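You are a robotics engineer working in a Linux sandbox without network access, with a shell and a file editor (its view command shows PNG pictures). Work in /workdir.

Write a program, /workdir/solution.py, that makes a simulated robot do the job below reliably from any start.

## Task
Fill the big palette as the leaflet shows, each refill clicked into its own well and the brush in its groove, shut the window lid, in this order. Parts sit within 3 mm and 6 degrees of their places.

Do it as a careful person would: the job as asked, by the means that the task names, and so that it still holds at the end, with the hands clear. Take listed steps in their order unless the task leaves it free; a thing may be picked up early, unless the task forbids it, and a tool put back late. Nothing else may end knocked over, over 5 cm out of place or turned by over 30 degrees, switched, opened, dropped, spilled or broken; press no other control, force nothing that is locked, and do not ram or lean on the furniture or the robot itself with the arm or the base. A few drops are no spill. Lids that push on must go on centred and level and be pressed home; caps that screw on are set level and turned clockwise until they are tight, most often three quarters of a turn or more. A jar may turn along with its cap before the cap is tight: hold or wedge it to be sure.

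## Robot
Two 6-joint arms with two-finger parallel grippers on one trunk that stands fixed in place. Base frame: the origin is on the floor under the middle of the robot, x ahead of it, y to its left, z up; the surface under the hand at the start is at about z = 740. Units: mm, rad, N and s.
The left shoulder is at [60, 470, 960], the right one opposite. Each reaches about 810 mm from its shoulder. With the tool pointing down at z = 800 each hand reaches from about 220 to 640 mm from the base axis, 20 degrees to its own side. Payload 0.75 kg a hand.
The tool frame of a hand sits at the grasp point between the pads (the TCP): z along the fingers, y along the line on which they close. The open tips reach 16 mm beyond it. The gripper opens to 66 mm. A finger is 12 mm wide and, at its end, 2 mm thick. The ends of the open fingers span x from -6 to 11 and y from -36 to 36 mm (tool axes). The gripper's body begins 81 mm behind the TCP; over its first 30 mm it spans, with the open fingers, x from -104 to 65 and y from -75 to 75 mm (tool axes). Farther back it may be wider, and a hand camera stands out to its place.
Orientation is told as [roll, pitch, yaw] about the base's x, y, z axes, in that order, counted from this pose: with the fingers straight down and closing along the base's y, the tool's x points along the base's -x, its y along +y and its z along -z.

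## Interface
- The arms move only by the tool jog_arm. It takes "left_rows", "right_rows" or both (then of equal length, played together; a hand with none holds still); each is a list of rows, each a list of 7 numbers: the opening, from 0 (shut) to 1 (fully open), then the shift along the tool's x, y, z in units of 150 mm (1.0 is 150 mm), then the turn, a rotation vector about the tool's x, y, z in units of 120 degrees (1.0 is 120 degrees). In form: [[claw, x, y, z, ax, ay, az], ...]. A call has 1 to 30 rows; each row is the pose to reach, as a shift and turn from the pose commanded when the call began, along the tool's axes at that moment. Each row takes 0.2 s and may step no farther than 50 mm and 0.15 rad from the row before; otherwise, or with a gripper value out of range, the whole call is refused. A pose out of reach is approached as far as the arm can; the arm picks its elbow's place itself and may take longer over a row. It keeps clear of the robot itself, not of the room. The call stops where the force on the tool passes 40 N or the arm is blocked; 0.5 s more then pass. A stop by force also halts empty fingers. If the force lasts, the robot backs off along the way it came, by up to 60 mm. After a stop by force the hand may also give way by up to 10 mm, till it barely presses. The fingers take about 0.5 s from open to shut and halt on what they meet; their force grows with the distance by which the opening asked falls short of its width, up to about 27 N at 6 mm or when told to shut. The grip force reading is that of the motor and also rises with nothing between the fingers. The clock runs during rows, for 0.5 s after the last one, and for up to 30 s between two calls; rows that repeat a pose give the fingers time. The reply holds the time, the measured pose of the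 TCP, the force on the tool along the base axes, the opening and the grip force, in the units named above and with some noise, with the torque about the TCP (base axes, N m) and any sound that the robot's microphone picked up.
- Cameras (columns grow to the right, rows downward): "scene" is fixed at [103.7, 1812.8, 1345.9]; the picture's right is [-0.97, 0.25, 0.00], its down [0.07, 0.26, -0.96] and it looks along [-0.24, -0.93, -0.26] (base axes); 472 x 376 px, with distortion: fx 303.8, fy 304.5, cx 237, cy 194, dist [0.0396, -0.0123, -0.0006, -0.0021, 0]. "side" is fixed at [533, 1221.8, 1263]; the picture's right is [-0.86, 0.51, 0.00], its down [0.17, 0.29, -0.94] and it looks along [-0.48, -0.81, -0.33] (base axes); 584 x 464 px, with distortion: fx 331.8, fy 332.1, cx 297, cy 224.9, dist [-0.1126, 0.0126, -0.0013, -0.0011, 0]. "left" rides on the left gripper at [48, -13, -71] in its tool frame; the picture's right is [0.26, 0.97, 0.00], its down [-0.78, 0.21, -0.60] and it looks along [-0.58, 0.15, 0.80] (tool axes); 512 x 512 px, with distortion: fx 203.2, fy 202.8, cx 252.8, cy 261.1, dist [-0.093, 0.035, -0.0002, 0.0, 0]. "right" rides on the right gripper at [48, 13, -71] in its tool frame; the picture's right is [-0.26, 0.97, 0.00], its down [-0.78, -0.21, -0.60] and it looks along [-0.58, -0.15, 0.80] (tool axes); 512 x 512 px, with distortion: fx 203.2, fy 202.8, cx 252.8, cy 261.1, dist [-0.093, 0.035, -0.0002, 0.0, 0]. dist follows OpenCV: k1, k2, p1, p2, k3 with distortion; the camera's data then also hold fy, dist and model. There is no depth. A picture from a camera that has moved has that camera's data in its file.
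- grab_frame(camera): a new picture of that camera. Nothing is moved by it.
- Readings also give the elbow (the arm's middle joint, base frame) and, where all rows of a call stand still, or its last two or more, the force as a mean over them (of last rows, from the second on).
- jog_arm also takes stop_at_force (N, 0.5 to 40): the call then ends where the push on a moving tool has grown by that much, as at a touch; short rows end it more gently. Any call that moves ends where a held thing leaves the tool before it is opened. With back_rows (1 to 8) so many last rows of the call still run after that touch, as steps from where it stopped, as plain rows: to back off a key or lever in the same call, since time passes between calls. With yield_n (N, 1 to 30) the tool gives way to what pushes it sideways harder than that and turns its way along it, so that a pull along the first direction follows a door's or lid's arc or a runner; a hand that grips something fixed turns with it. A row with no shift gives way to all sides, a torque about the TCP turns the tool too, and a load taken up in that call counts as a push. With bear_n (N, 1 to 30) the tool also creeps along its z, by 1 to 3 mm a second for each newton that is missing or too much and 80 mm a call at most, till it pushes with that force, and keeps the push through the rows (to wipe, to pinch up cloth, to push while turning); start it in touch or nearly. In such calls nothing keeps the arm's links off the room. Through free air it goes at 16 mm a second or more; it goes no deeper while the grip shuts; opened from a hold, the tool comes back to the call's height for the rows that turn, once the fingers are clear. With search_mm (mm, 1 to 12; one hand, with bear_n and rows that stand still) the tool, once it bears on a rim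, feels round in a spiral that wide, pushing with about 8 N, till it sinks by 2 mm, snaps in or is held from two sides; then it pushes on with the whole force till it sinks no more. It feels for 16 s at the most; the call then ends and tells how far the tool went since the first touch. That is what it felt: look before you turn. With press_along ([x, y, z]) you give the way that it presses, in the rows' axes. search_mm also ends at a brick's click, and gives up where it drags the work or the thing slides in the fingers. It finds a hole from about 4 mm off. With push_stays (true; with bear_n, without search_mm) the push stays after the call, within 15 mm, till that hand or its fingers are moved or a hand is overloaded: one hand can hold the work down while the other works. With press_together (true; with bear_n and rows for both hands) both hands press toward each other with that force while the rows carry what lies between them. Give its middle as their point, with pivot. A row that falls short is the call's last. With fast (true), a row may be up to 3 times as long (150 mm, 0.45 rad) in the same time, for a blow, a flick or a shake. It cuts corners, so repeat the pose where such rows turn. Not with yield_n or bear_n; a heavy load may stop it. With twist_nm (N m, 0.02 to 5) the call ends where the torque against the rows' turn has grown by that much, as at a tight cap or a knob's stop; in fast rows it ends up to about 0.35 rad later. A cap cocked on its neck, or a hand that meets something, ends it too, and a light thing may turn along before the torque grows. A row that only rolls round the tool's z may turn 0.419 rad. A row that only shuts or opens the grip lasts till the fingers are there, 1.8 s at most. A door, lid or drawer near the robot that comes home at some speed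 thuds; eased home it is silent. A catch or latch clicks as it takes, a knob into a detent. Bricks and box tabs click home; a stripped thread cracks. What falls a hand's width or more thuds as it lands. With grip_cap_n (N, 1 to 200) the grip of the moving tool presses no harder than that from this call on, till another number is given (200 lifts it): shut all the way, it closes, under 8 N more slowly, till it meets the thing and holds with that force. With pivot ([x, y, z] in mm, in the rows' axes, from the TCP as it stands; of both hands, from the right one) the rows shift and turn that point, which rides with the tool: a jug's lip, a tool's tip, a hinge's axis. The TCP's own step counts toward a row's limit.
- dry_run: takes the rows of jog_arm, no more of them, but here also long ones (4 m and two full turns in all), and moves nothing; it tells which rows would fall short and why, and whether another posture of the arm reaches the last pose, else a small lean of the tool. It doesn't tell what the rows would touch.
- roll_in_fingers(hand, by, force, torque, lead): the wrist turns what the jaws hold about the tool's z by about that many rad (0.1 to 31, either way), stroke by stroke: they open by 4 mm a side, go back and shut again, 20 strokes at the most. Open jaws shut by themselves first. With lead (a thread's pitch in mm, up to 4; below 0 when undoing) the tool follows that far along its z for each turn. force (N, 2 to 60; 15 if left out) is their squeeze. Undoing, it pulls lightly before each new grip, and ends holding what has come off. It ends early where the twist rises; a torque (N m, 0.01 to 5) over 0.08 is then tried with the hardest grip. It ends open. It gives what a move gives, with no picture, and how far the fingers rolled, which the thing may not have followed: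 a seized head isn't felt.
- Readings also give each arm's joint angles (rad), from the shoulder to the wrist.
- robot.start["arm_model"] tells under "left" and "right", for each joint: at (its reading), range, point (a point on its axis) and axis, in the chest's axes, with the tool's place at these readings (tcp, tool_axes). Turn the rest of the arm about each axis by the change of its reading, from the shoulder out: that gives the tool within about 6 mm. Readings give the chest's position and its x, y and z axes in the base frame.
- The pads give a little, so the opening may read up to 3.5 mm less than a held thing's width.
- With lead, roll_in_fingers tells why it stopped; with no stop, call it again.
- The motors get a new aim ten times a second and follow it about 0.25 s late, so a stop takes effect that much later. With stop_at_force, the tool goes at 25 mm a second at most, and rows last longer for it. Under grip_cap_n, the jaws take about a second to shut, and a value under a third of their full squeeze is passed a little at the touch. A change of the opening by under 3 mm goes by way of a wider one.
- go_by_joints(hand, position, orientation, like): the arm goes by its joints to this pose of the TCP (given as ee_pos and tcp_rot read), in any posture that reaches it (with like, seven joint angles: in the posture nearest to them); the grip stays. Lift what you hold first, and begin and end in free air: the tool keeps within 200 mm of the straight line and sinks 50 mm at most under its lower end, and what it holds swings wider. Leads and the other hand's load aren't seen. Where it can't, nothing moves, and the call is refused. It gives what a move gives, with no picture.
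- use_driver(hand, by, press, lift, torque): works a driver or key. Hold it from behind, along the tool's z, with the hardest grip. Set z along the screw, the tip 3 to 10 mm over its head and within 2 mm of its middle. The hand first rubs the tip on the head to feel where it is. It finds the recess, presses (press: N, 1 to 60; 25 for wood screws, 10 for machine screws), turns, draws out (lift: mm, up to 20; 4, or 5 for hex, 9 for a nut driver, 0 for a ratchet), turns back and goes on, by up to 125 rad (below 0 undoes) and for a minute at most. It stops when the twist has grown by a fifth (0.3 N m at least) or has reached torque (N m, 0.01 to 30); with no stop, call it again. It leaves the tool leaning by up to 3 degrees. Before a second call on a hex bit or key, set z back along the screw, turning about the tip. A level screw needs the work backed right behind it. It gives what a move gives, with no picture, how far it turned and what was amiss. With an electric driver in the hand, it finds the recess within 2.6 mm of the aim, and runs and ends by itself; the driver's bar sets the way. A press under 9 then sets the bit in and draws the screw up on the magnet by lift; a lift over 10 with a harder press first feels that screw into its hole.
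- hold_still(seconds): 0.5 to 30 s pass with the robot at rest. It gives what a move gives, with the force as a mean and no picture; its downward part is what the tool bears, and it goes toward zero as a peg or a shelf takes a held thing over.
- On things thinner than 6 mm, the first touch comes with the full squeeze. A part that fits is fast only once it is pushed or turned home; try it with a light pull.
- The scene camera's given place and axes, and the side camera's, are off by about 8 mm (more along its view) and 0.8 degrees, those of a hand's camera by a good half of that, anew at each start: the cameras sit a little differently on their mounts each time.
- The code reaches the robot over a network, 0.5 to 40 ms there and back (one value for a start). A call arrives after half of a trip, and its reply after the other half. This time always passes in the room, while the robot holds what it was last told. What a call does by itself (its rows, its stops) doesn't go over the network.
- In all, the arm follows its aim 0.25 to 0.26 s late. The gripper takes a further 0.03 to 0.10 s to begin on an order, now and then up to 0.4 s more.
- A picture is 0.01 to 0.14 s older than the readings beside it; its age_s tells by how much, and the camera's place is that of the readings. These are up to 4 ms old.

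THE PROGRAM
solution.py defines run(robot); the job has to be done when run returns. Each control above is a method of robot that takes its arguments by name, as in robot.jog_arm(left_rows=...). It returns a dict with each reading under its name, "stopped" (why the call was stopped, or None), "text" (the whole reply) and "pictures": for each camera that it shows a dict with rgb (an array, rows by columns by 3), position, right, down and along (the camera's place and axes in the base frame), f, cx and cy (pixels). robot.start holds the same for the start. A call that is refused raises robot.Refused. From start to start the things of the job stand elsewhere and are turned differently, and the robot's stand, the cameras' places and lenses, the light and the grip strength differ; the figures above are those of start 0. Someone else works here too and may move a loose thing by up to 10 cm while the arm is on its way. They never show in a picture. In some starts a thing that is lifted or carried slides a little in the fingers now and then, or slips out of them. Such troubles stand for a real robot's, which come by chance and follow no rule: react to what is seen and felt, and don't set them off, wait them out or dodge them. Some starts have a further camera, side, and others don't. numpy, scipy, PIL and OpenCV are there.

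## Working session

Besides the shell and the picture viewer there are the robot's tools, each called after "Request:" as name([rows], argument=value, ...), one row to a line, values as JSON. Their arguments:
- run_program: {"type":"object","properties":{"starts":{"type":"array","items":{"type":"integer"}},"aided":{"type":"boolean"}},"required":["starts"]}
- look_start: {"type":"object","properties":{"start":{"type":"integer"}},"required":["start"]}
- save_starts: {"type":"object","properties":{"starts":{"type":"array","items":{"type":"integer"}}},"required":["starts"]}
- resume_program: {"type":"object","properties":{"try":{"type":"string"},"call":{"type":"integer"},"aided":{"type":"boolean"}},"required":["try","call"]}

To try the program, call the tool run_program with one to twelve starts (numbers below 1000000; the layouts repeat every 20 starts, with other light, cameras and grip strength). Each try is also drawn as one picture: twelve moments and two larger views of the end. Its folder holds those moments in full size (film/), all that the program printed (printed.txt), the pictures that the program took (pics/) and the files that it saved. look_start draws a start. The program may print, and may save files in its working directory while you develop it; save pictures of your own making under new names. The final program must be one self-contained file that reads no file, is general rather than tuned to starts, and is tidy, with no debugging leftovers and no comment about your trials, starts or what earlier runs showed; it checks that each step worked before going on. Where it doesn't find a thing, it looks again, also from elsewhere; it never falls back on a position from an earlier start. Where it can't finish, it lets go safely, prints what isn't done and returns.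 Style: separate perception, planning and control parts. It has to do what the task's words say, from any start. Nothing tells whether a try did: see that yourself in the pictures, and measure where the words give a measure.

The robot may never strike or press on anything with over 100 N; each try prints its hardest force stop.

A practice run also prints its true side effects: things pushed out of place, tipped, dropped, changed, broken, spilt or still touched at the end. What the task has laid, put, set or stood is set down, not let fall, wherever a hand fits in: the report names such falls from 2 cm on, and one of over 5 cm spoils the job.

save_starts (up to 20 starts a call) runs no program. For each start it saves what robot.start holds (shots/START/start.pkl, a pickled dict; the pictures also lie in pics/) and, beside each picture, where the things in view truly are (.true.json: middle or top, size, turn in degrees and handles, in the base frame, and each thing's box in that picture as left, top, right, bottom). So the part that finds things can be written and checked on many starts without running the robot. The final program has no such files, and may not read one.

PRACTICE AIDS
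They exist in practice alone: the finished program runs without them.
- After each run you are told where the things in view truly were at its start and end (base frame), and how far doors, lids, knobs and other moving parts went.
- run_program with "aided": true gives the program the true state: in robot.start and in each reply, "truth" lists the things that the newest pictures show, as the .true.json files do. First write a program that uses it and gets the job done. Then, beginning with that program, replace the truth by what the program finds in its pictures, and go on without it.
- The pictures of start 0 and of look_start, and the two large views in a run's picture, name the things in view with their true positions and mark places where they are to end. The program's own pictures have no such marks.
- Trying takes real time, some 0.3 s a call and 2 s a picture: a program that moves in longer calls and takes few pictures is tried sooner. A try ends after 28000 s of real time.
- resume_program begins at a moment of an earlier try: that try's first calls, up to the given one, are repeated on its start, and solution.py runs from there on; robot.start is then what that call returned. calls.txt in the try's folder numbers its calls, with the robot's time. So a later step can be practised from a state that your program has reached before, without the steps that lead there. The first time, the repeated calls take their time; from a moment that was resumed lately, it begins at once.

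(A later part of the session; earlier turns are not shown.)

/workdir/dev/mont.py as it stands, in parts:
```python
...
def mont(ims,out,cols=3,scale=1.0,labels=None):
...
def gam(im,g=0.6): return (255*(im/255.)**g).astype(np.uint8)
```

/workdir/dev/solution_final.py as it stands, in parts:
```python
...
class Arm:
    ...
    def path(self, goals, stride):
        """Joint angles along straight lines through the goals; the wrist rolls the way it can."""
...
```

Request:
run_program(starts=[1001,1028,1055,1064,1087,1105,1137,1159,1162,1190,1214,1236])

```text
start 1001: the program ran to its end; ended at 629 s after 451 calls; force stops 0; side effects: none; picture: runs/043_start1001/film.png
truly, at the start (base frame, mm): pink eye brush middle [375.0, -380.0, 761.0], turned 0.0 degrees; pearl highlighter refill middle [375.0, 122.0, 759.0], turned -90.0 degrees; gold highlighter refill middle [285.0, 55.0, 759.0], turned -90.0 degrees; copper highlighter refill middle [465.0, 122.0, 759.0], turned -90.0 degrees; rose highlighter refill middle [465.0, 55.0, 759.0], turned -90.0 degrees; lilac highlighter refill middle [285.0, 122.0, 759.0], turned -90.0 degrees; bronze highlighter refill middle [375.0, 55.0, 759.0], turned -90.0 degrees; ivory eyeshadow refill middle [375.0, -322.0, 759.0], turned 90.0 degrees; peach eyeshadow refill middle [409.0, -262.0, 759.0], turned 90.0 degrees; cherry eyeshadow refill middle [443.0, -322.0, 759.0], turned 90.0 degrees; plum eyeshadow refill middle [273.0, -262.0, 759.0], turned 90.0 degrees; navy eyeshadow refill middle [307.0, -322.0, 759.0], turned 90.0 degrees; moss eyeshadow refill middle [477.0, -262.0, 759.0], turned 90.0 degrees; charcoal eyeshadow refill middle [341.0, -262.0, 759.0], turned 90.0 degrees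; window lid middle [445.0, -110.0, 750.0], turned to 180.0 degrees (shut 0.0, open 180.0); big refill palette middle [307.0, -110.0, 754.0], turned -90.0 degrees
truly, at the end (base frame, mm): pink eye brush middle [317.0, -110.0, 758.0], turned -89.0 degrees; pearl highlighter refill middle [269.0, -23.0, 758.0], turned -90.0 degrees; gold highlighter refill middle [269.0, -58.0, 758.0], turned -90.0 degrees; copper highlighter refill middle [270.0, -93.0, 758.0], turned -90.0 degrees; rose highlighter refill middle [270.0, -128.0, 758.0], turned -90.0 degrees; lilac highlighter refill middle [270.0, -163.0, 758.0], turned -90.0 degrees; bronze highlighter refill middle [270.0, -197.0, 758.0], turned -89.0 degrees; plum eyeshadow refill middle [352.0, -110.0, 758.0], turned 90.0 degrees; navy eyeshadow refill middle [352.0, -140.0, 758.0], turned 90.0 degrees; moss eyeshadow refill middle [353.0, -171.0, 758.0], turned 91.0 degrees; charcoal eyeshadow refill middle [353.0, -202.0, 758.0], turned 78.0 degrees; window lid middle [305.0, -110.0, 766.0], turned to -0.0 degrees (shut 0.0, open 180.0); white wash cloth middle [505.0, -542.0, 759.0]; white tray middle [325.0, -762.0, 757.0], turned -90.0 degrees
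truly, parts that move: window lid turns from 0 (shut) to 180 (open) degrees: 180 at the start, -0 to 180 on the way, -0 at the end
Done: the refills and the brush are in place, and the lid is shut.

start 1028: the program ran to its end; ended at 621 s after 418 calls; force stops 0; side effects: none; picture: runs/043_start1028/film.png
truly, at the start (base frame, mm): pink eye brush middle [375.0, -430.0, 761.0], turned 0.0 degrees; pearl highlighter refill middle [375.0, 72.0, 759.0], turned -90.0 degrees; gold highlighter refill middle [285.0, 5.0, 759.0], turned -90.0 degrees; copper highlighter refill middle [465.0, 72.0, 759.0], turned -90.0 degrees; rose highlighter refill middle [465.0, 5.0, 759.0], turned -90.0 degrees; lilac highlighter refill middle [285.0, 72.0, 759.0], turned -90.0 degrees; bronze highlighter refill middle [375.0, 5.0, 759.0], turned -90.0 degrees; ivory eyeshadow refill middle [375.0, -372.0, 759.0], turned 90.0 degrees; peach eyeshadow refill middle [409.0, -312.0, 759.0], turned 90.0 degrees; cherry eyeshadow refill middle [443.0, -372.0, 759.0], turned 90.0 degrees; plum eyeshadow refill middle [273.0, -312.0, 759.0], turned 90.0 degrees; navy eyeshadow refill middle [307.0, -372.0, 759.0], turned 90.0 degrees; moss eyeshadow refill middle [477.0, -312.0, 759.0], turned 90.0 degrees; charcoal eyeshadow refill middle [341.0, -312.0, 759.0], turned 90.0 degrees; window lid middle [445.0, -160.0, 750.0], turned to 180.0 degrees (shut 0.0, open 180.0); big refill palette middle [307.0, -160.0, 754.0], turned -90.0 degrees
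truly, at the end (base frame, mm): pink eye brush middle [315.0, -161.0, 758.0], turned -91.0 degrees; pearl highlighter refill middle [269.0, -74.0, 758.0], turned -90.0 degrees; gold highlighter refill middle [269.0, -109.0, 758.0], turned -91.0 degrees; copper highlighter refill middle [268.0, -144.0, 758.0], turned -91.0 degrees; rose highlighter refill middle [268.0, -178.0, 758.0], turned -90.0 degrees; lilac highlighter refill middle [268.0, -213.0, 758.0], turned -90.0 degrees; bronze highlighter refill middle [267.0, -248.0, 758.0], turned -90.0 degrees; ivory eyeshadow refill middle [351.0, -70.0, 758.0], turned 89.0 degrees; peach eyeshadow refill middle [351.0, -100.0, 758.0], turned 89.0 degrees; cherry eyeshadow refill middle [351.0, -131.0, 758.0], turned 89.0 degrees; plum eyeshadow refill middle [351.0, -162.0, 758.0], turned 90.0 degrees; navy eyeshadow refill middle [350.0, -192.0, 758.0], turned 90.0 degrees; moss eyeshadow refill middle [350.0, -223.0, 758.0], turned 89.0 degrees; charcoal eyeshadow refill middle [350.0, -253.0, 758.0], turned 90.0 degrees; window lid middle [303.0, -161.0, 766.0], turned to -0.0 degrees (shut 0.0, open 180.0); white wash cloth middle [505.0, -592.0, 759.0]
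truly, parts that move: window lid turns from 0 (shut) to 180 (open) degrees: 180 at the start, -0 to 180 on the way, -0 at the end
Done: the refills and the brush are in place, and the lid is shut.

start 1055: the program ran to its end; ended at 674 s after 457 calls; force stops 0; side effects: none; picture: runs/043_start1055/film.png
truly, at the start (base frame, mm): pink eye brush middle [375.0, -430.0, 761.0], turned 0.0 degrees; pearl highlighter refill middle [375.0, 72.0, 759.0], turned -90.0 degrees; gold highlighter refill middle [285.0, 5.0, 759.0], turned -90.0 degrees; copper highlighter refill middle [465.0, 72.0, 759.0], turned -90.0 degrees; rose highlighter refill middle [465.0, 5.0, 759.0], turned -90.0 degrees; lilac highlighter refill middle [285.0, 72.0, 759.0], turned -90.0 degrees; bronze highlighter refill middle [375.0, 5.0, 759.0], turned -90.0 degrees; ivory eyeshadow refill middle [375.0, -372.0, 759.0], turned 90.0 degrees; peach eyeshadow refill middle [409.0, -312.0, 759.0], turned 90.0 degrees; cherry eyeshadow refill middle [443.0, -372.0, 759.0], turned 90.0 degrees; plum eyeshadow refill middle [273.0, -312.0, 759.0], turned 90.0 degrees; navy eyeshadow refill middle [307.0, -372.0, 759.0], turned 90.0 degrees; moss eyeshadow refill middle [477.0, -312.0, 759.0], turned 90.0 degrees; charcoal eyeshadow refill middle [341.0, -312.0, 759.0], turned 90.0 degrees; window lid middle [445.0, -160.0, 750.0], turned to 180.0 degrees (shut 0.0, open 180.0); big refill palette middle [307.0, -160.0, 754.0], turned -90.0 degrees
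truly, at the end (base frame, mm): pink eye brush middle [311.0, -160.0, 758.0], turned -89.0 degrees; pearl highlighter refill middle [262.0, -74.0, 758.0], turned -88.0 degrees; gold highlighter refill middle [263.0, -109.0, 758.0], turned -88.0 degrees; copper highlighter refill middle [264.0, -144.0, 758.0], turned -89.0 degrees; rose highlighter refill middle [265.0, -179.0, 758.0], turned -89.0 degrees; lilac highlighter refill middle [266.0, -214.0, 758.0], turned -89.0 degrees; bronze highlighter refill middle [267.0, -248.0, 758.0], turned -89.0 degrees; ivory eyeshadow refill middle [345.0, -68.0, 758.0], turned 91.0 degrees; peach eyeshadow refill middle [345.0, -98.0, 758.0], turned 90.0 degrees; cherry eyeshadow refill middle [346.0, -129.0, 758.0], turned 88.0 degrees; plum eyeshadow refill middle [347.0, -159.0, 758.0], turned 90.0 degrees; navy eyeshadow refill middle [348.0, -190.0, 758.0], turned 90.0 degrees; moss eyeshadow refill middle [349.0, -221.0, 758.0], turned 91.0 degrees; charcoal eyeshadow refill middle [349.0, -251.0, 758.0], turned 88.0 degrees; window lid middle [300.0, -161.0, 766.0], turned to -0.0 degrees (shut 0.0, open 180.0); white wash cloth middle [505.0, -592.0, 759.0]
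truly, parts that move: window lid turns from 0 (shut) to 180 (open) degrees: 180 at the start, -0 to 180 on the way, -0 at the end
Looking again: the highlighter does not lie in its place.
Done: the refills and the brush are in place, and the lid is shut.

start 1064: the program ran to its end; ended at 627 s after 450 calls; force stops 0; side effects: none; picture: runs/043_start1064/film.png
truly, at the start (base frame, mm): pink eye brush middle [375.0, -380.0, 761.0], turned 0.0 degrees; pearl highlighter refill middle [375.0, 122.0, 759.0], turned -90.0 degrees; gold highlighter refill middle [285.0, 55.0, 759.0], turned -90.0 degrees; copper highlighter refill middle [465.0, 122.0, 759.0], turned -90.0 degrees; rose highlighter refill middle [465.0, 55.0, 759.0], turned -90.0 degrees; lilac highlighter refill middle [285.0, 122.0, 759.0], turned -90.0 degrees; bronze highlighter refill middle [375.0, 55.0, 759.0], turned -90.0 degrees; ivory eyeshadow refill middle [375.0, -322.0, 759.0], turned 90.0 degrees; peach eyeshadow refill middle [409.0, -262.0, 759.0], turned 90.0 degrees; cherry eyeshadow refill middle [443.0, -322.0, 759.0], turned 90.0 degrees; plum eyeshadow refill middle [273.0, -262.0, 759.0], turned 90.0 degrees; navy eyeshadow refill middle [307.0, -322.0, 759.0], turned 90.0 degrees; moss eyeshadow refill middle [477.0, -262.0, 759.0], turned 90.0 degrees; charcoal eyeshadow refill middle [341.0, -262.0, 759.0], turned 90.0 degrees; window lid middle [445.0, -110.0, 750.0], turned to 180.0 degrees (shut 0.0, open 180.0); big refill palette middle [307.0, -110.0, 754.0], turned -90.0 degrees
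truly, at the end (base frame, mm): pink eye brush middle [315.0, -111.0, 758.0], turned -91.0 degrees; pearl highlighter refill middle [269.0, -25.0, 758.0], turned -91.0 degrees; gold highlighter refill middle [269.0, -60.0, 758.0], turned -91.0 degrees; copper highlighter refill middle [268.0, -94.0, 758.0], turned -91.0 degrees; rose highlighter refill middle [268.0, -129.0, 758.0], turned -91.0 degrees; lilac highlighter refill middle [267.0, -164.0, 758.0], turned -91.0 degrees; bronze highlighter refill middle [267.0, -199.0, 758.0], turned -90.0 degrees; peach eyeshadow refill middle [351.0, -52.0, 758.0], turned 89.0 degrees; cherry eyeshadow refill middle [351.0, -82.0, 758.0], turned 90.0 degrees; plum eyeshadow refill middle [351.0, -113.0, 758.0], turned 89.0 degrees; navy eyeshadow refill middle [350.0, -144.0, 758.0], turned 89.0 degrees; moss eyeshadow refill middle [350.0, -174.0, 758.0], turned 89.0 degrees; charcoal eyeshadow refill middle [349.0, -205.0, 758.0], turned 90.0 degrees; window lid middle [303.0, -112.0, 766.0], turned to -0.0 degrees (shut 0.0, open 180.0); white wash cloth middle [505.0, -542.0, 759.0]; white tray middle [325.0, -762.0, 757.0], turned -90.0 degrees
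truly, parts that move: window lid turns from 0 (shut) to 180 (open) degrees: 180 at the start, -0 to 180 on the way, -0 at the end
Done: the refills and the brush are in place, and the lid is shut.

start 1087: the program ran to its end; ended at 703 s after 503 calls; force stops 0; side effects: none; picture: runs/043_start1087/film.png
truly, at the start (base frame, mm): pink eye brush middle [425.0, -430.0, 761.0], turned 0.0 degrees; pearl highlighter refill middle [425.0, 72.0, 759.0], turned -90.0 degrees; gold highlighter refill middle [335.0, 5.0, 759.0], turned -90.0 degrees; copper highlighter refill middle [515.0, 72.0, 759.0], turned -90.0 degrees; rose highlighter refill middle [515.0, 5.0, 759.0], turned -90.0 degrees; lilac highlighter refill middle [335.0, 72.0, 759.0], turned -90.0 degrees; bronze highlighter refill middle [425.0, 5.0, 759.0], turned -90.0 degrees; ivory eyeshadow refill middle [425.0, -372.0, 759.0], turned 90.0 degrees; peach eyeshadow refill middle [459.0, -312.0, 759.0], turned 90.0 degrees; cherry eyeshadow refill middle [493.0, -372.0, 759.0], turned 90.0 degrees; plum eyeshadow refill middle [323.0, -312.0, 759.0], turned 90.0 degrees; navy eyeshadow refill middle [357.0, -372.0, 759.0], turned 90.0 degrees; moss eyeshadow refill middle [527.0, -312.0, 759.0], turned 90.0 degrees; charcoal eyeshadow refill middle [391.0, -312.0, 759.0], turned 90.0 degrees; window lid middle [495.0, -160.0, 750.0], turned to 180.0 degrees (shut 0.0, open 180.0); big refill palette middle [357.0, -160.0, 754.0], turned -90.0 degrees
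truly, at the end (base frame, mm): pink eye brush middle [366.0, -160.0, 758.0], turned -90.0 degrees; pearl highlighter refill middle [318.0, -74.0, 758.0], turned -90.0 degrees; gold highlighter refill middle [318.0, -108.0, 758.0], turned -90.0 degrees; copper highlighter refill middle [318.0, -143.0, 758.0], turned -90.0 degrees; rose highlighter refill middle [318.0, -178.0, 758.0], turned -90.0 degrees; lilac highlighter refill middle [318.0, -213.0, 758.0], turned -90.0 degrees; bronze highlighter refill middle [318.0, -248.0, 758.0], turned -90.0 degrees; ivory eyeshadow refill middle [401.0, -69.0, 758.0], turned 90.0 degrees; peach eyeshadow refill middle [401.0, -99.0, 758.0], turned 89.0 degrees; cherry eyeshadow refill middle [401.0, -130.0, 758.0], turned 90.0 degrees; plum eyeshadow refill middle [401.0, -161.0, 758.0], turned 89.0 degrees; navy eyeshadow refill middle [401.0, -191.0, 758.0], turned 89.0 degrees; moss eyeshadow refill middle [401.0, -222.0, 758.0], turned 81.0 degrees; charcoal eyeshadow refill middle [401.0, -252.0, 758.0], turned 90.0 degrees; window lid middle [354.0, -161.0, 766.0], turned to -0.0 degrees (shut 0.0, open 180.0); white wash cloth middle [555.0, -592.0, 759.0]
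truly, parts that move: window lid turns from 0 (shut) to 180 (open) degrees: 180 at the start, -0 to 180 on the way, -0 at the end
Done: the refills and the brush are in place, and the lid is shut.

start 1105: the program ran to its end; ended at 574 s after 430 calls; force stops 0; side effects: none; picture: runs/043_start1105/film.png
truly, at the start (base frame, mm): pink eye brush middle [425.0, -330.0, 761.0], turned 0.0 degrees; pearl highlighter refill middle [425.0, 172.0, 759.0], turned -90.0 degrees; gold highlighter refill middle [335.0, 105.0, 759.0], turned -90.0 degrees; copper highlighter refill middle [515.0, 172.0, 759.0], turned -90.0 degrees; rose highlighter refill middle [515.0, 105.0, 759.0], turned -90.0 degrees; lilac highlighter refill middle [335.0, 172.0, 759.0], turned -90.0 degrees; bronze highlighter refill middle [425.0, 105.0, 759.0], turned -90.0 degrees; ivory eyeshadow refill middle [425.0, -272.0, 759.0], turned 90.0 degrees; peach eyeshadow refill middle [459.0, -212.0, 759.0], turned 90.0 degrees; cherry eyeshadow refill middle [493.0, -272.0, 759.0], turned 90.0 degrees; plum eyeshadow refill middle [323.0, -212.0, 759.0], turned 90.0 degrees; navy eyeshadow refill middle [357.0, -272.0, 759.0], turned 90.0 degrees; moss eyeshadow refill middle [527.0, -212.0, 759.0], turned 90.0 degrees; charcoal eyeshadow refill middle [391.0, -212.0, 759.0], turned 90.0 degrees; window lid middle [495.0, -60.0, 750.0], turned to 180.0 degrees (shut 0.0, open 180.0); big refill palette middle [357.0, -60.0, 754.0], turned -90.0 degrees
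truly, at the end (base frame, mm): pink eye brush middle [364.0, -58.0, 758.0], turned -90.0 degrees; pearl highlighter refill middle [317.0, 30.0, 758.0], turned -90.0 degrees; gold highlighter refill middle [316.0, -5.0, 758.0], turned -90.0 degrees; copper highlighter refill middle [316.0, -40.0, 758.0], turned -90.0 degrees; rose highlighter refill middle [316.0, -75.0, 758.0], turned -90.0 degrees; lilac highlighter refill middle [316.0, -110.0, 758.0], turned -90.0 degrees; bronze highlighter refill middle [316.0, -144.0, 758.0], turned -90.0 degrees; ivory eyeshadow refill middle [399.0, 34.0, 758.0], turned 93.0 degrees; peach eyeshadow refill middle [399.0, 4.0, 758.0], turned 97.0 degrees; cherry eyeshadow refill middle [399.0, -27.0, 758.0], turned 91.0 degrees; plum eyeshadow refill middle [399.0, -58.0, 758.0], turned 89.0 degrees; navy eyeshadow refill middle [399.0, -88.0, 758.0], turned 91.0 degrees; moss eyeshadow refill middle [398.0, -119.0, 758.0], turned 90.0 degrees; charcoal eyeshadow refill middle [398.0, -149.0, 758.0], turned 91.0 degrees; window lid middle [352.0, -57.0, 766.0], turned to -0.0 degrees (shut 0.0, open 180.0); white wash cloth middle [555.0, -491.0, 759.0]
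truly, parts that move: window lid turns from 0 (shut) to 180 (open) degrees: 180 at the start, -0 to 180 on the way, -0 at the end
Done: the refills and the brush are in place, and the lid is shut.

start 1137: the program ran to its end; ended at 744 s after 531 calls; force stops 0; side effects: none; picture: runs/043_start1137/film.png
truly, at the start (base frame, mm): pink eye brush middle [475.0, -380.0, 761.0], turned 0.0 degrees; pearl highlighter refill middle [475.0, 122.0, 759.0], turned -90.0 degrees; gold highlighter refill middle [385.0, 55.0, 759.0], turned -90.0 degrees; copper highlighter refill middle [565.0, 122.0, 759.0], turned -90.0 degrees; rose highlighter refill middle [565.0, 55.0, 759.0], turned -90.0 degrees; lilac highlighter refill middle [385.0, 122.0, 759.0], turned -90.0 degrees; bronze highlighter refill middle [475.0, 55.0, 759.0], turned -90.0 degrees; ivory eyeshadow refill middle [475.0, -322.0, 759.0], turned 90.0 degrees; peach eyeshadow refill middle [509.0, -262.0, 759.0], turned 90.0 degrees; cherry eyeshadow refill middle [543.0, -322.0, 759.0], turned 90.0 degrees; plum eyeshadow refill middle [373.0, -262.0, 759.0], turned 90.0 degrees; navy eyeshadow refill middle [407.0, -322.0, 759.0], turned 90.0 degrees; moss eyeshadow refill middle [577.0, -262.0, 759.0], turned 90.0 degrees; charcoal eyeshadow refill middle [441.0, -262.0, 759.0], turned 90.0 degrees; window lid middle [545.0, -110.0, 750.0], turned to 180.0 degrees (shut 0.0, open 180.0); big refill palette middle [407.0, -110.0, 754.0], turned -90.0 degrees
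truly, at the end (base frame, mm): pink eye brush middle [419.0, -110.0, 758.0], turned -89.0 degrees; pearl highlighter refill middle [371.0, -23.0, 758.0], turned -89.0 degrees; gold highlighter refill middle [371.0, -58.0, 758.0], turned -90.0 degrees; copper highlighter refill middle [371.0, -93.0, 758.0], turned -89.0 degrees; rose highlighter refill middle [372.0, -128.0, 758.0], turned -90.0 degrees; lilac highlighter refill middle [372.0, -163.0, 758.0], turned -89.0 degrees; bronze highlighter refill middle [372.0, -197.0, 758.0], turned -89.0 degrees; ivory eyeshadow refill middle [453.0, -18.0, 758.0], turned 94.0 degrees; peach eyeshadow refill middle [453.0, -48.0, 758.0], turned 90.0 degrees; cherry eyeshadow refill middle [454.0, -79.0, 758.0], turned 91.0 degrees; plum eyeshadow refill middle [454.0, -110.0, 758.0], turned 91.0 degrees; navy eyeshadow refill middle [454.0, -140.0, 758.0], turned 89.0 degrees; moss eyeshadow refill middle [455.0, -171.0, 758.0], turned 90.0 degrees; charcoal eyeshadow refill middle [455.0, -201.0, 758.0], turned 83.0 degrees; window lid middle [407.0, -110.0, 766.0], turned to -0.0 degrees (shut 0.0, open 180.0); white wash cloth middle [605.0, -541.0, 759.0]
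truly, parts that move: window lid turns from 0 (shut) to 180 (open) degrees: 180 at the start, -0 to 180 on the way, -0 at the end
Done: the refills and the brush are in place, and the lid is shut.

start 1159: the program ran to its end; ended at 585 s after 415 calls; force stops 0; side effects: none; picture: runs/043_start1159/film.png
truly, at the start (base frame, mm): pink eye brush middle [425.0, -330.0, 761.0], turned 0.0 degrees; pearl highlighter refill middle [425.0, 172.0, 759.0], turned -90.0 degrees; gold highlighter refill middle [335.0, 105.0, 759.0], turned -90.0 degrees; copper highlighter refill middle [515.0, 172.0, 759.0], turned -90.0 degrees; rose highlighter refill middle [515.0, 105.0, 759.0], turned -90.0 degrees; lilac highlighter refill middle [335.0, 172.0, 759.0], turned -90.0 degrees; bronze highlighter refill middle [425.0, 105.0, 759.0], turned -90.0 degrees; ivory eyeshadow refill middle [425.0, -272.0, 759.0], turned 90.0 degrees; peach eyeshadow refill middle [459.0, -212.0, 759.0], turned 90.0 degrees; cherry eyeshadow refill middle [493.0, -272.0, 759.0], turned 90.0 degrees; plum eyeshadow refill middle [323.0, -212.0, 759.0], turned 90.0 degrees; navy eyeshadow refill middle [357.0, -272.0, 759.0], turned 90.0 degrees; moss eyeshadow refill middle [527.0, -212.0, 759.0], turned 90.0 degrees; charcoal eyeshadow refill middle [391.0, -212.0, 759.0], turned 90.0 degrees; window lid middle [495.0, -60.0, 750.0], turned to 180.0 degrees (shut 0.0, open 180.0); big refill palette middle [357.0, -60.0, 754.0], turned -90.0 degrees
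truly, at the end (base frame, mm): pink eye brush middle [366.0, -60.0, 758.0], turned -90.0 degrees; pearl highlighter refill middle [319.0, 28.0, 758.0], turned -90.0 degrees; gold highlighter refill middle [319.0, -7.0, 758.0], turned -90.0 degrees; copper highlighter refill middle [319.0, -41.0, 758.0], turned -90.0 degrees; rose highlighter refill middle [318.0, -76.0, 758.0], turned -90.0 degrees; lilac highlighter refill middle [318.0, -111.0, 758.0], turned -90.0 degrees; bronze highlighter refill middle [318.0, -146.0, 758.0], turned -90.0 degrees; ivory eyeshadow refill middle [402.0, 32.0, 758.0], turned 90.0 degrees; peach eyeshadow refill middle [401.0, 2.0, 758.0], turned 90.0 degrees; cherry eyeshadow refill middle [401.0, -29.0, 758.0], turned 91.0 degrees; plum eyeshadow refill middle [401.0, -59.0, 758.0], turned 90.0 degrees; navy eyeshadow refill middle [401.0, -90.0, 758.0], turned 90.0 degrees; moss eyeshadow refill middle [400.0, -121.0, 758.0], turned 90.0 degrees; charcoal eyeshadow refill middle [400.0, -151.0, 758.0], turned 90.0 degrees; window lid middle [354.0, -59.0, 766.0], turned to -0.0 degrees (shut 0.0, open 180.0); white wash cloth middle [555.0, -492.0, 759.0]
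truly, parts that move: window lid turns from 0 (shut) to 180 (open) degrees: 180 at the start, -0 to 180 on the way, -0 at the end
Done: the refills and the brush are in place, and the lid is shut.

start 1162: the program ran to its end; ended at 597 s after 421 calls; force stops 0; side effects: none; picture: runs/043_start1162/film.png
truly, at the start (base frame, mm): pink eye brush middle [375.0, -330.0, 761.0], turned 0.0 degrees; pearl highlighter refill middle [375.0, 172.0, 759.0], turned -90.0 degrees; gold highlighter refill middle [285.0, 105.0, 759.0], turned -90.0 degrees; copper highlighter refill middle [465.0, 172.0, 759.0], turned -90.0 degrees; rose highlighter refill middle [465.0, 105.0, 759.0], turned -90.0 degrees; lilac highlighter refill middle [285.0, 172.0, 759.0], turned -90.0 degrees; bronze highlighter refill middle [375.0, 105.0, 759.0], turned -90.0 degrees; ivory eyeshadow refill middle [375.0, -272.0, 759.0], turned 90.0 degrees; peach eyeshadow refill middle [409.0, -212.0, 759.0], turned 90.0 degrees; cherry eyeshadow refill middle [443.0, -272.0, 759.0], turned 90.0 degrees; plum eyeshadow refill middle [273.0, -212.0, 759.0], turned 90.0 degrees; navy eyeshadow refill middle [307.0, -272.0, 759.0], turned 90.0 degrees; moss eyeshadow refill middle [477.0, -212.0, 759.0], turned 90.0 degrees; charcoal eyeshadow refill middle [341.0, -212.0, 759.0], turned 90.0 degrees; window lid middle [445.0, -60.0, 750.0], turned to 180.0 degrees (shut 0.0, open 180.0); big refill palette middle [307.0, -60.0, 754.0], turned -90.0 degrees
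truly, at the end (base frame, mm): pink eye brush middle [317.0, -59.0, 758.0], turned -90.0 degrees; pearl highlighter refill middle [270.0, 28.0, 758.0], turned -90.0 degrees; gold highlighter refill middle [270.0, -7.0, 758.0], turned -90.0 degrees; copper highlighter refill middle [269.0, -41.0, 758.0], turned -90.0 degrees; rose highlighter refill middle [269.0, -76.0, 758.0], turned -90.0 degrees; lilac highlighter refill middle [269.0, -111.0, 758.0], turned -91.0 degrees; bronze highlighter refill middle [269.0, -146.0, 758.0], turned -90.0 degrees; peach eyeshadow refill middle [352.0, 2.0, 758.0], turned 91.0 degrees; cherry eyeshadow refill middle [352.0, -29.0, 758.0], turned 91.0 degrees; plum eyeshadow refill middle [352.0, -59.0, 758.0], turned 90.0 degrees; navy eyeshadow refill middle [352.0, -90.0, 758.0], turned 90.0 degrees; moss eyeshadow refill middle [352.0, -120.0, 758.0], turned 90.0 degrees; charcoal eyeshadow refill middle [351.0, -151.0, 758.0], turned 91.0 degrees; window lid middle [305.0, -59.0, 766.0], turned to -0.0 degrees (shut 0.0, open 180.0); white wash cloth middle [505.0, -492.0, 759.0]; white tray middle [325.0, -712.0, 757.0], turned -90.0 degrees
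truly, parts that move: window lid turns from 0 (shut) to 180 (open) degrees: 180 at the start, -0 to 180 on the way, -0 at the end
Done: the refills and the brush are in place, and the lid is shut.

start 1190: the program ran to its end; ended at 637 s after 446 calls; force stops 0; side effects: none; picture: runs/043_start1190/film.png
truly, at the start (base frame, mm): pink eye brush middle [375.0, -330.0, 761.0], turned 0.0 degrees; pearl highlighter refill middle [375.0, 172.0, 759.0], turned -90.0 degrees; gold highlighter refill middle [285.0, 105.0, 759.0], turned -90.0 degrees; copper highlighter refill middle [465.0, 172.0, 759.0], turned -90.0 degrees; rose highlighter refill middle [465.0, 105.0, 759.0], turned -90.0 degrees; lilac highlighter refill middle [285.0, 172.0, 759.0], turned -90.0 degrees; bronze highlighter refill middle [375.0, 105.0, 759.0], turned -90.0 degrees; ivory eyeshadow refill middle [375.0, -272.0, 759.0], turned 90.0 degrees; peach eyeshadow refill middle [409.0, -212.0, 759.0], turned 90.0 degrees; cherry eyeshadow refill middle [443.0, -272.0, 759.0], turned 90.0 degrees; plum eyeshadow refill middle [273.0, -212.0, 759.0], turned 90.0 degrees; navy eyeshadow refill middle [307.0, -272.0, 759.0], turned 90.0 degrees; moss eyeshadow refill middle [477.0, -212.0, 759.0], turned 90.0 degrees; charcoal eyeshadow refill middle [341.0, -212.0, 759.0], turned 90.0 degrees; window lid middle [445.0, -60.0, 750.0], turned to 180.0 degrees (shut 0.0, open 180.0); big refill palette middle [307.0, -60.0, 754.0], turned -90.0 degrees
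truly, at the end (base frame, mm): pink eye brush middle [314.0, -58.0, 758.0], turned -92.0 degrees; pearl highlighter refill middle [269.0, 30.0, 758.0], turned -91.0 degrees; gold highlighter refill middle [268.0, -5.0, 758.0], turned -92.0 degrees; copper highlighter refill middle [267.0, -40.0, 758.0], turned -91.0 degrees; rose highlighter refill middle [266.0, -74.0, 758.0], turned -92.0 degrees; lilac highlighter refill middle [265.0, -109.0, 758.0], turned -91.0 degrees; bronze highlighter refill middle [264.0, -144.0, 758.0], turned -92.0 degrees; peach eyeshadow refill middle [351.0, 2.0, 758.0], turned 90.0 degrees; plum eyeshadow refill middle [349.0, -59.0, 758.0], turned 89.0 degrees; navy eyeshadow refill middle [348.0, -90.0, 758.0], turned 91.0 degrees; moss eyeshadow refill middle [347.0, -120.0, 758.0], turned 88.0 degrees; charcoal eyeshadow refill middle [347.0, -151.0, 758.0], turned 89.0 degrees; window lid middle [302.0, -58.0, 766.0], turned to -0.0 degrees (shut 0.0, open 180.0); white wash cloth middle [505.0, -492.0, 759.0]; white tray middle [325.0, -712.0, 757.0], turned -90.0 degrees
truly, parts that move: window lid turns from 0 (shut) to 180 (open) degrees: 180 at the start, -0 to 180 on the way, -0 at the end
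Done: the refills and the brush are in place, and the lid is shut.

start 1214: the program ran to its end; ended at 725 s after 494 calls; force stops 0; side effects: none; picture: runs/043_start1214/film.png
truly, at the start (base frame, mm): pink eye brush middle [375.0, -330.0, 761.0], turned 0.0 degrees; pearl highlighter refill middle [375.0, 172.0, 759.0], turned -90.0 degrees; gold highlighter refill middle [285.0, 105.0, 759.0], turned -90.0 degrees; copper highlighter refill middle [465.0, 172.0, 759.0], turned -90.0 degrees; rose highlighter refill middle [465.0, 105.0, 759.0], turned -90.0 degrees; lilac highlighter refill middle [285.0, 172.0, 759.0], turned -90.0 degrees; bronze highlighter refill middle [375.0, 105.0, 759.0], turned -90.0 degrees; ivory eyeshadow refill middle [375.0, -272.0, 759.0], turned 90.0 degrees; peach eyeshadow refill middle [409.0, -212.0, 759.0], turned 90.0 degrees; cherry eyeshadow refill middle [443.0, -272.0, 759.0], turned 90.0 degrees; plum eyeshadow refill middle [273.0, -212.0, 759.0], turned 90.0 degrees; navy eyeshadow refill middle [307.0, -272.0, 759.0], turned 90.0 degrees; moss eyeshadow refill middle [477.0, -212.0, 759.0], turned 90.0 degrees; charcoal eyeshadow refill middle [341.0, -212.0, 759.0], turned 90.0 degrees; window lid middle [445.0, -60.0, 750.0], turned to 180.0 degrees (shut 0.0, open 180.0); big refill palette middle [307.0, -60.0, 754.0], turned -90.0 degrees
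truly, at the end (base frame, mm): pink eye brush middle [316.0, -59.0, 758.0], turned -90.0 degrees; pearl highlighter refill middle [269.0, 29.0, 758.0], turned -90.0 degrees; gold highlighter refill middle [268.0, -6.0, 758.0], turned -90.0 degrees; copper highlighter refill middle [268.0, -41.0, 758.0], turned -90.0 degrees; rose highlighter refill middle [268.0, -76.0, 758.0], turned -91.0 degrees; lilac highlighter refill middle [268.0, -110.0, 758.0], turned -91.0 degrees; bronze highlighter refill middle [267.0, -145.0, 758.0], turned -91.0 degrees; peach eyeshadow refill middle [351.0, 2.0, 758.0], turned 89.0 degrees; plum eyeshadow refill middle [351.0, -59.0, 758.0], turned 90.0 degrees; navy eyeshadow refill middle [350.0, -90.0, 758.0], turned 90.0 degrees; charcoal eyeshadow refill middle [350.0, -151.0, 758.0], turned 90.0 degrees; window lid middle [303.0, -59.0, 766.0], turned to -0.0 degrees (shut 0.0, open 180.0); white wash cloth middle [505.0, -492.0, 759.0]; white tray middle [325.0, -712.0, 757.0], turned -90.0 degrees
truly, parts that move: window lid turns from 0 (shut) to 180 (open) degrees: 180 at the start, -0 to 180 on the way, -0 at the end
Looking again: the highlighter is not between the fingers.
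Looking again: the highlighter is not between the fingers.
Looking again: the highlighter is not between the fingers.
Done: the refills and the brush are in place, and the lid is shut.

start 1236: the program ran to its end; ended at 612 s after 426 calls; force stops 0; side effects: none; picture: runs/043_start1236/film.png
truly, at the start (base frame, mm): pink eye brush middle [375.0, -330.0, 761.0], turned 0.0 degrees; pearl highlighter refill middle [375.0, 172.0, 759.0], turned -90.0 degrees; gold highlighter refill middle [285.0, 105.0, 759.0], turned -90.0 degrees; copper highlighter refill middle [465.0, 172.0, 759.0], turned -90.0 degrees; rose highlighter refill middle [465.0, 105.0, 759.0], turned -90.0 degrees; lilac highlighter refill middle [285.0, 172.0, 759.0], turned -90.0 degrees; bronze highlighter refill middle [375.0, 105.0, 759.0], turned -90.0 degrees; ivory eyeshadow refill middle [375.0, -272.0, 759.0], turned 90.0 degrees; peach eyeshadow refill middle [409.0, -212.0, 759.0], turned 90.0 degrees; cherry eyeshadow refill middle [443.0, -272.0, 759.0], turned 90.0 degrees; plum eyeshadow refill middle [273.0, -212.0, 759.0], turned 90.0 degrees; navy eyeshadow refill middle [307.0, -272.0, 759.0], turned 90.0 degrees; moss eyeshadow refill middle [477.0, -212.0, 759.0], turned 90.0 degrees; charcoal eyeshadow refill middle [341.0, -212.0, 759.0], turned 90.0 degrees; window lid middle [445.0, -60.0, 750.0], turned to 180.0 degrees (shut 0.0, open 180.0); big refill palette middle [307.0, -60.0, 754.0], turned -90.0 degrees
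truly, at the end (base frame, mm): pink eye brush middle [316.0, -60.0, 758.0], turned -91.0 degrees; pearl highlighter refill middle [270.0, 28.0, 758.0], turned -90.0 degrees; gold highlighter refill middle [270.0, -7.0, 758.0], turned -91.0 degrees; copper highlighter refill middle [269.0, -42.0, 758.0], turned -91.0 degrees; rose highlighter refill middle [269.0, -76.0, 758.0], turned -91.0 degrees; lilac highlighter refill middle [269.0, -111.0, 758.0], turned -91.0 degrees; bronze highlighter refill middle [268.0, -146.0, 758.0], turned -90.0 degrees; ivory eyeshadow refill middle [352.0, 32.0, 758.0], turned 90.0 degrees; peach eyeshadow refill middle [352.0, 2.0, 758.0], turned 90.0 degrees; cherry eyeshadow refill middle [352.0, -29.0, 758.0], turned 90.0 degrees; plum eyeshadow refill middle [352.0, -60.0, 758.0], turned 90.0 degrees; navy eyeshadow refill middle [351.0, -90.0, 758.0], turned 90.0 degrees; moss eyeshadow refill middle [351.0, -121.0, 758.0], turned 90.0 degrees; charcoal eyeshadow refill middle [351.0, -151.0, 758.0], turned 90.0 degrees; window lid middle [304.0, -59.0, 766.0], turned to -0.0 degrees (shut 0.0, open 180.0); white wash cloth middle [505.0, -492.0, 759.0]
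truly, parts that move: window lid turns from 0 (shut) to 180 (open) degrees: 180 at the start, -0 to 180 on the way, -0 at the end
Done: the refills and the brush are in place, and the lid is shut.
```

```bash
cd /workdir; md5sum solution.py dev/solution_final.py; ls runs | grep 043; cat dev/mont.py; ls runs/043_start1214 runs/043_start1214/pics | head -80
```

```text
f172c40e6bde74d3f968c9719ae3b510  solution.py
f172c40e6bde74d3f968c9719ae3b510  dev/solution_final.py
043_start1001
043_start1028
043_start1055
043_start1064
043_start1087
043_start1105
043_start1137
043_start1159
043_start1162
043_start1190
043_start1214
043_start1236
import sys,glob,cv2,numpy as np
def mont(ims,out,cols=3,scale=1.0,labels=None):
    t=[]
    for i,im in enumerate(ims):
        im=cv2.resize(im,None,fx=scale,fy=scale,interpolation=cv2.INTER_CUBIC if scale>1 else cv2.INTER_AREA)
        if labels: cv2.putText(im,str(labels[i]),(4,16),0,0.5,(0,255,255),1)
        t.append(im)
    H=max(i.shape[0] for i in t);W=max(i.shape[1] for i in t)
    t=[np.pad(i,((0,H-i.shape[0]),(0,W-i.shape[1]),(0,0))) for i in t]
    while len(t)%cols: t.append(t[0]*0)
    cv2.imwrite(out,np.vstack([np.hstack(t[i:i+cols]) for i in range(0,len(t),cols)]))
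def gam(im,g=0.6): return (255*(im/255.)**g).astype(np.uint8)
runs/043_start1214:
calls.txt
film
film.png
pics
printed.txt
solution.py

runs/043_start1214/pics:
000_left.json
000_left.png
000_right.json
000_right.png
000_scene.json
000_scene.png
000_side.json
000_side.png
001_left.json
001_left.png
002_right.json
002_right.png
007_right.json
007_right.png
010_right.json
010_right.png
012_right.json
012_right.png
017_left.json
017_left.png
020_left.json
020_left.png
030_left.json
030_left.png
045_left.json
045_left.png
055_left.json
055_left.png
063_left.json
063_left.png
073_left.json
073_left.png
084_left.json
084_left.png
096_left.json
096_left.png
113_left.json
113_left.png
122_left.json
122_left.png
131_left.json
131_left.png
144_left.json
144_left.png
156_left.json
156_left.png
168_right.json
168_right.png
173_left.json
173_left.png
175_left.json
175_left.png
183_left.json
183_left.png
196_left.json
196_left.png
205_left.json
205_left.png
218_right.json
218_right.png
222_left.json
222_left.png
236_right.json
236_right.png
240_left.json
240_left.png
249_left.json
249_left.png
261_left.json
261_left.png
272_right.json
```

```bash
cd /workdir/dev; cat > /tmp/m.py <<'E'
import sys; sys.path.insert(0,'/workdir/dev')
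from mont import *
ims=[];lab=[]
for d in sorted(glob.glob('/workdir/runs/043_*')):
    p=sorted(glob.glob(d+'/pics/*.png'))[-1]
    ims.append(gam(cv2.imread(p),.7)[60:380,60:460]);lab.append(d[-4:]+' '+p.split('/')[-1])
mont(ims,'/workdir/v/a.png',3,1.1,lab)
E
python3 /tmp/m.py; cat ../runs/043_start1214/printed.txt; cat ../runs/043_start1055/printed.txt; ls ../runs/043_start1214/pics | grep png | tail -40; wc -l ../runs/043_start1214/calls.txt
```

```text
Looking again: the highlighter is not between the fingers.
Looking again: the highlighter is not between the fingers.
Looking again: the highlighter is not between the fingers.
Done: the refills and the brush are in place, and the lid is shut.
Looking again: the highlighter does not lie in its place.
Done: the refills and the brush are in place, and the lid is shut.
175_left.png
183_left.png
196_left.png
205_left.png
218_right.png
222_left.png
236_right.png
240_left.png
249_left.png
261_left.png
272_right.png
286_right.png
296_right.png
305_right.png
314_right.png
326_right.png
336_right.png
344_right.png
356_right.png
364_right.png
373_right.png
383_right.png
392_right.png
399_right.png
411_right.png
420_right.png
429_right.png
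450_right.png
458_right.png
466_right.png
477_right.png
485_right.png
487_right.png
497_right.png
514_right.png
516_right.png
518_right.png
520_right.png
532_right.png
542_right.png
494 ../runs/043_start1214/calls.txt
```

View /workdir/v/a.png

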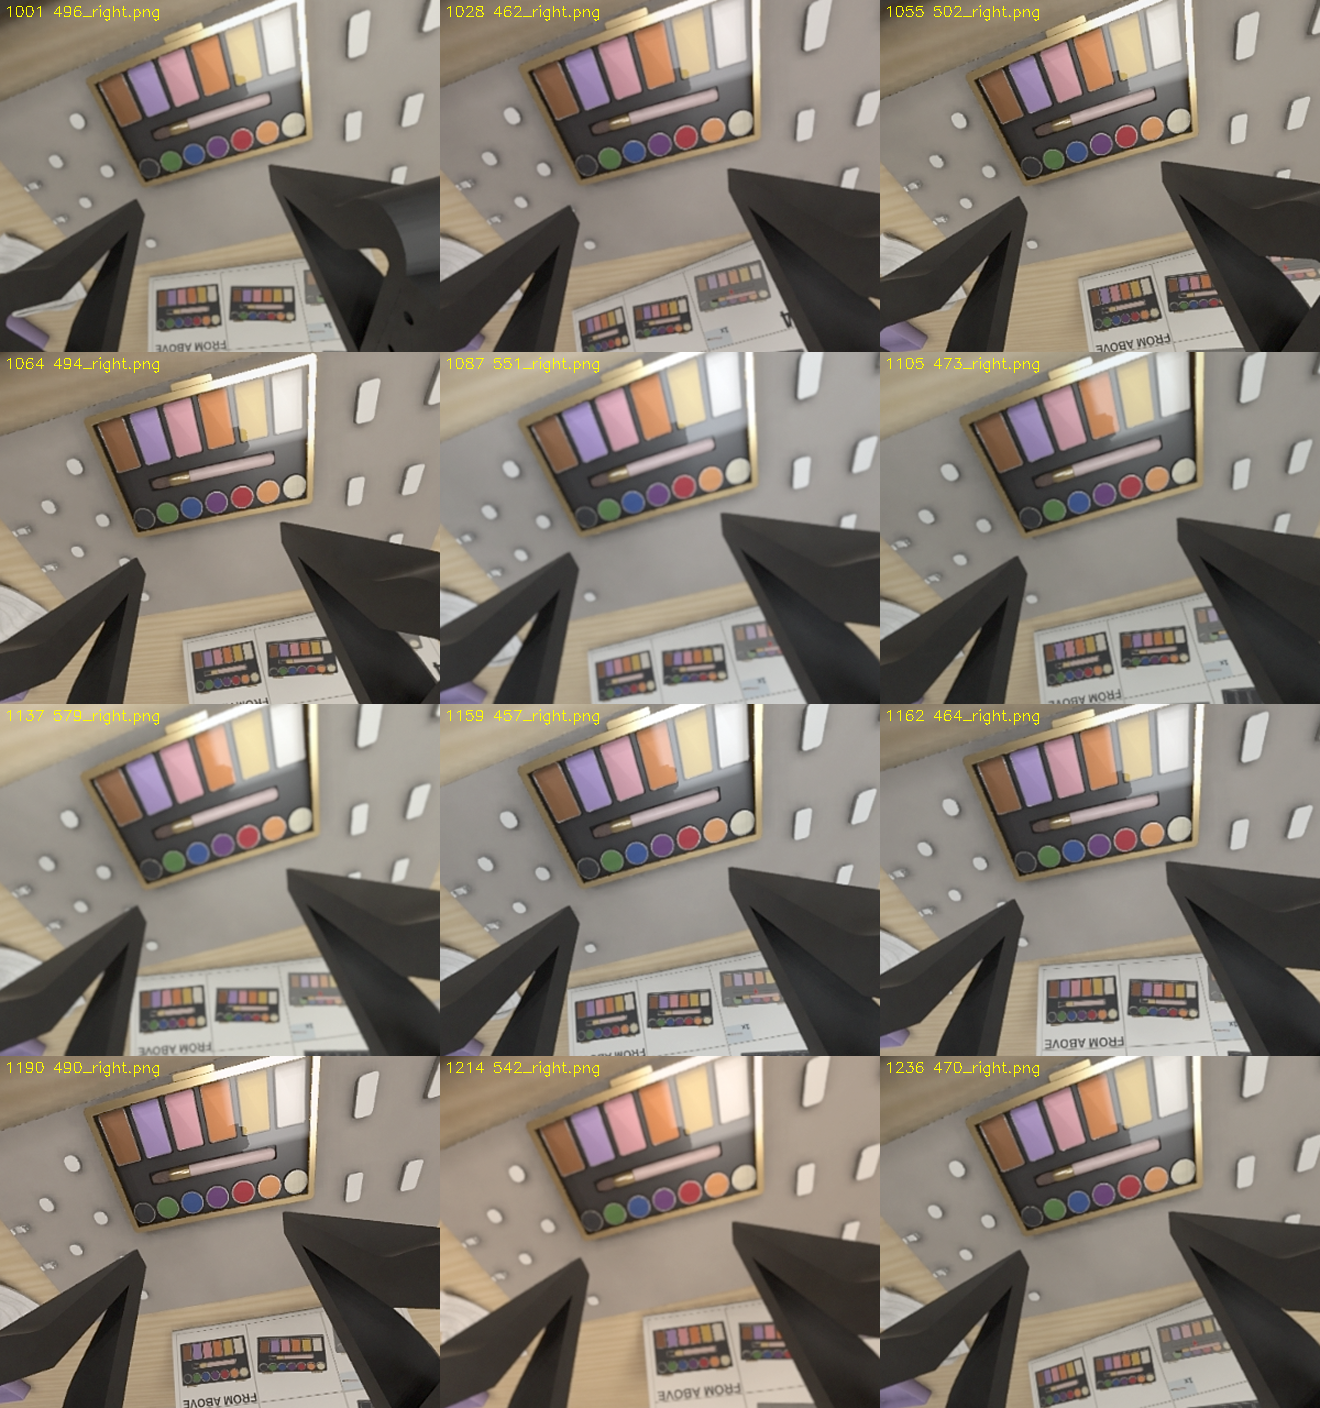

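```bash
cd /workdir; cat > /tmp/m.py <<'E'
import sys; sys.path.insert(0,'/workdir/dev')
from mont import *
ims=[];lab=[]
ps=[p for p in sorted(glob.glob('/workdir/runs/043_start1214/pics/*.png')) if 270<=int(p.split('/')[-1][:3])<=432]
for p in ps:
    ims.append(gam(cv2.imread(p),.7)[60:420,60:460]);lab.append(p.split('/')[-1])
mont(ims,'/workdir/v/a.png',4,0.95,lab)
E
python3 /tmp/m.py; sed -n 1,5p runs/043_start1214/calls.txt | cut -c1-200; grep -n "not between the fingers" -B40 -A12 solution.py | sed -n 1,140p
```

```text
1 0.5 s grab_frame
2 5.5 s grab_frame
3 13.3 s jog_arm
4 15.9 s jog_arm
5 15.9 s grab_frame
1640-        spots = [carry(self.palette, (*spot, 0)) for spot in self.SPOTS]
1641-        for target in around + sorted(spots, key=lambda spot: np.linalg.norm(spot - point)):
1642-            yield self.look_over(target, 110.0)
1643-
1644-    def seek_part(self, part):
1645-        """Look for a part till it shows where it last was, or twice at another place."""
1646-        places = [part.place]
1647-        for view in self.views_round(part.place[:3, 3]):
1648-            seen = [found.place for _, found in find_parts(view, part)
1649-                    if best_match(found, self.parts) is part]
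1650-            for earlier, place in product(places, seen):
1651-                if gap_between(earlier, place) < 12:
1652-                    part.place = place
1653-                    return
1654-            places += seen
1655-        raise NotFound(f"one {part.shape.name} is not to be found")
1656-
1657-
1658-class Handling:
1659-    """One arm takes one part and sets it down elsewhere. `held` is the part's pose in the hand."""
1660-
1661-    HOVER, CARRY_CLEARANCE, GRIP_FORCE = 24.0, 14.0, 12.0
1662-
1663-    def __init__(self, workplace, part, transfer):
1664-        self.work, self.part, self.grip = workplace, part, transfer.grip
1665-        self.arm, self.width = workplace.use(transfer.side), grip_width(part.shape, transfer.grip)
1666-        self.held = self.origin = None
1667-
1668-    def accept(self, view, fit):
1669-        """Take a fit, in a view from close by, as the part's pose."""
1670-        seen = replace(self.part, place=fit.place)
1671-        if fit.found < 15 or fit.share < 0.6 or not has_its_colours(view, seen):
1672-            raise Trouble(f"the {seen.shape.name} is not where it should be")
1673-        self.part.place = fit.place
1674-
1675-    def holds(self):
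1676-        return abs(self.arm.opening + 1.0 - self.width) < 3.5
1677-
1678-    def check_grip(self):
1679-        if not self.holds():
1680:            raise Trouble(f"the {self.part.shape.name} is not between the fingers")
1681-
1682-    def over(self, place):
1683-        """The pose above a place at which the part clears all else."""
1684-        shape = self.part.shape
1685-        lowest = place[2, 3] - shape.height - shape.half_x * math.sin(tilt_of(place))
1686-        return raised(place, max(self.CARRY_CLEARANCE - lowest, 12))
1687-
1688-    def approach(self):
1689-        """Look at the part from just above; tell if it lies as the grip was planned for."""
1690-        arm, part, planned = self.arm, self.part, self.part.place
1691-        arm.claw = (self.width + ROOM_TO_GRIP) / FULL_OPENING
1692-        self.work.travel(arm, raised(planned @ self.grip, self.HOVER))
--
1878-    def fill(self, parts):
1879-        """Seat these parts in their order, until a look shows all of them in place."""
1880-        work = self.work
1881-        for _ in range(3):
1882-            for part in parts:
1883-                if not part.is_seated:
1884-                    self.seat(part)
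1885-            view = work.look_over_palette()
1886-            for part in work.seated:
1887-                part.is_seated = lies_in_seat(view, part, work.palette)
1888-            if all(part.is_seated for part in parts):
1889-                return
1890-        raise Trouble("not all parts stay in their places")
1891-
1892-
1893-class LidCloser:
1894-    """Shuts the lid: raises it by its side wall till it stands, then lowers it on a finger."""
1895-
1896-    UPRIGHT, TRIES = 84 * DEG, 5
1897-
1898-    def __init__(self, workplace):
1899-        self.work, self.arm, self.way = workplace, None, 1.0
1900-
1901-    def move(self, *hands, **options):
1902-        self.arm.move(*(self.work.palette @ hand for hand in hands), **options)
1903-
1904-    def stand_up(self):
1905-        work, arm, pinch = self.work, self.arm, pinch_on_lid(self.way, math.pi)
1906-        arm.claw = 24 / FULL_OPENING
1907-        self.move(hand_pose((75, self.way * 90, 45), 0, 10 * DEG))
1908-        work.look(arm, needs_palette=True)
1909-        self.move(raised(pinch, 22))
1910-        self.move(raised(pinch, 10))
1911-        self.move(pinch, stride=5.0)
1912-        arm.settle(work.palette @ pinch, (2.0, 1.0, 1.0), tries=5)
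1913-        arm.grip(0, grip_cap_n=5.0)
1914-        work.safe_height = 2 * LID.half_x + 25
1915-        try:
1916-            for angles in np.array_split(np.linspace(math.pi, self.UPRIGHT, 25)[1:], 2):
1917-                if not 1.2 < arm.opening < 6:
1918:                    raise Trouble("the lid is not between the fingers")
1919-                self.move(*(pinch_on_lid(self.way, angle) for angle in angles), free=False)
1920-        finally:
1921-            arm.grip(20)
1922-            arm.move(arm.hand @ pose((0, 0, -35)), free=False, stride=10.0)
1923-            work.doubt_palette(4.0, 2.0)
1924-        halfway = step_between(self.beside, inverse(work.palette) @ arm.hand) / 2
1925-        self.move(nudged(self.beside, halfway + (-15, 40 * self.way, 10, 0, 0, 0)))
1926-
1927-    @property
1928-    def beside(self):
1929-        """The hand's pose next to the standing lid."""
1930-        return fork_on_lid(self.way, self.UPRIGHT + 15 * DEG, 0, -40) @ pose((0, self.way * 15, 0))
```

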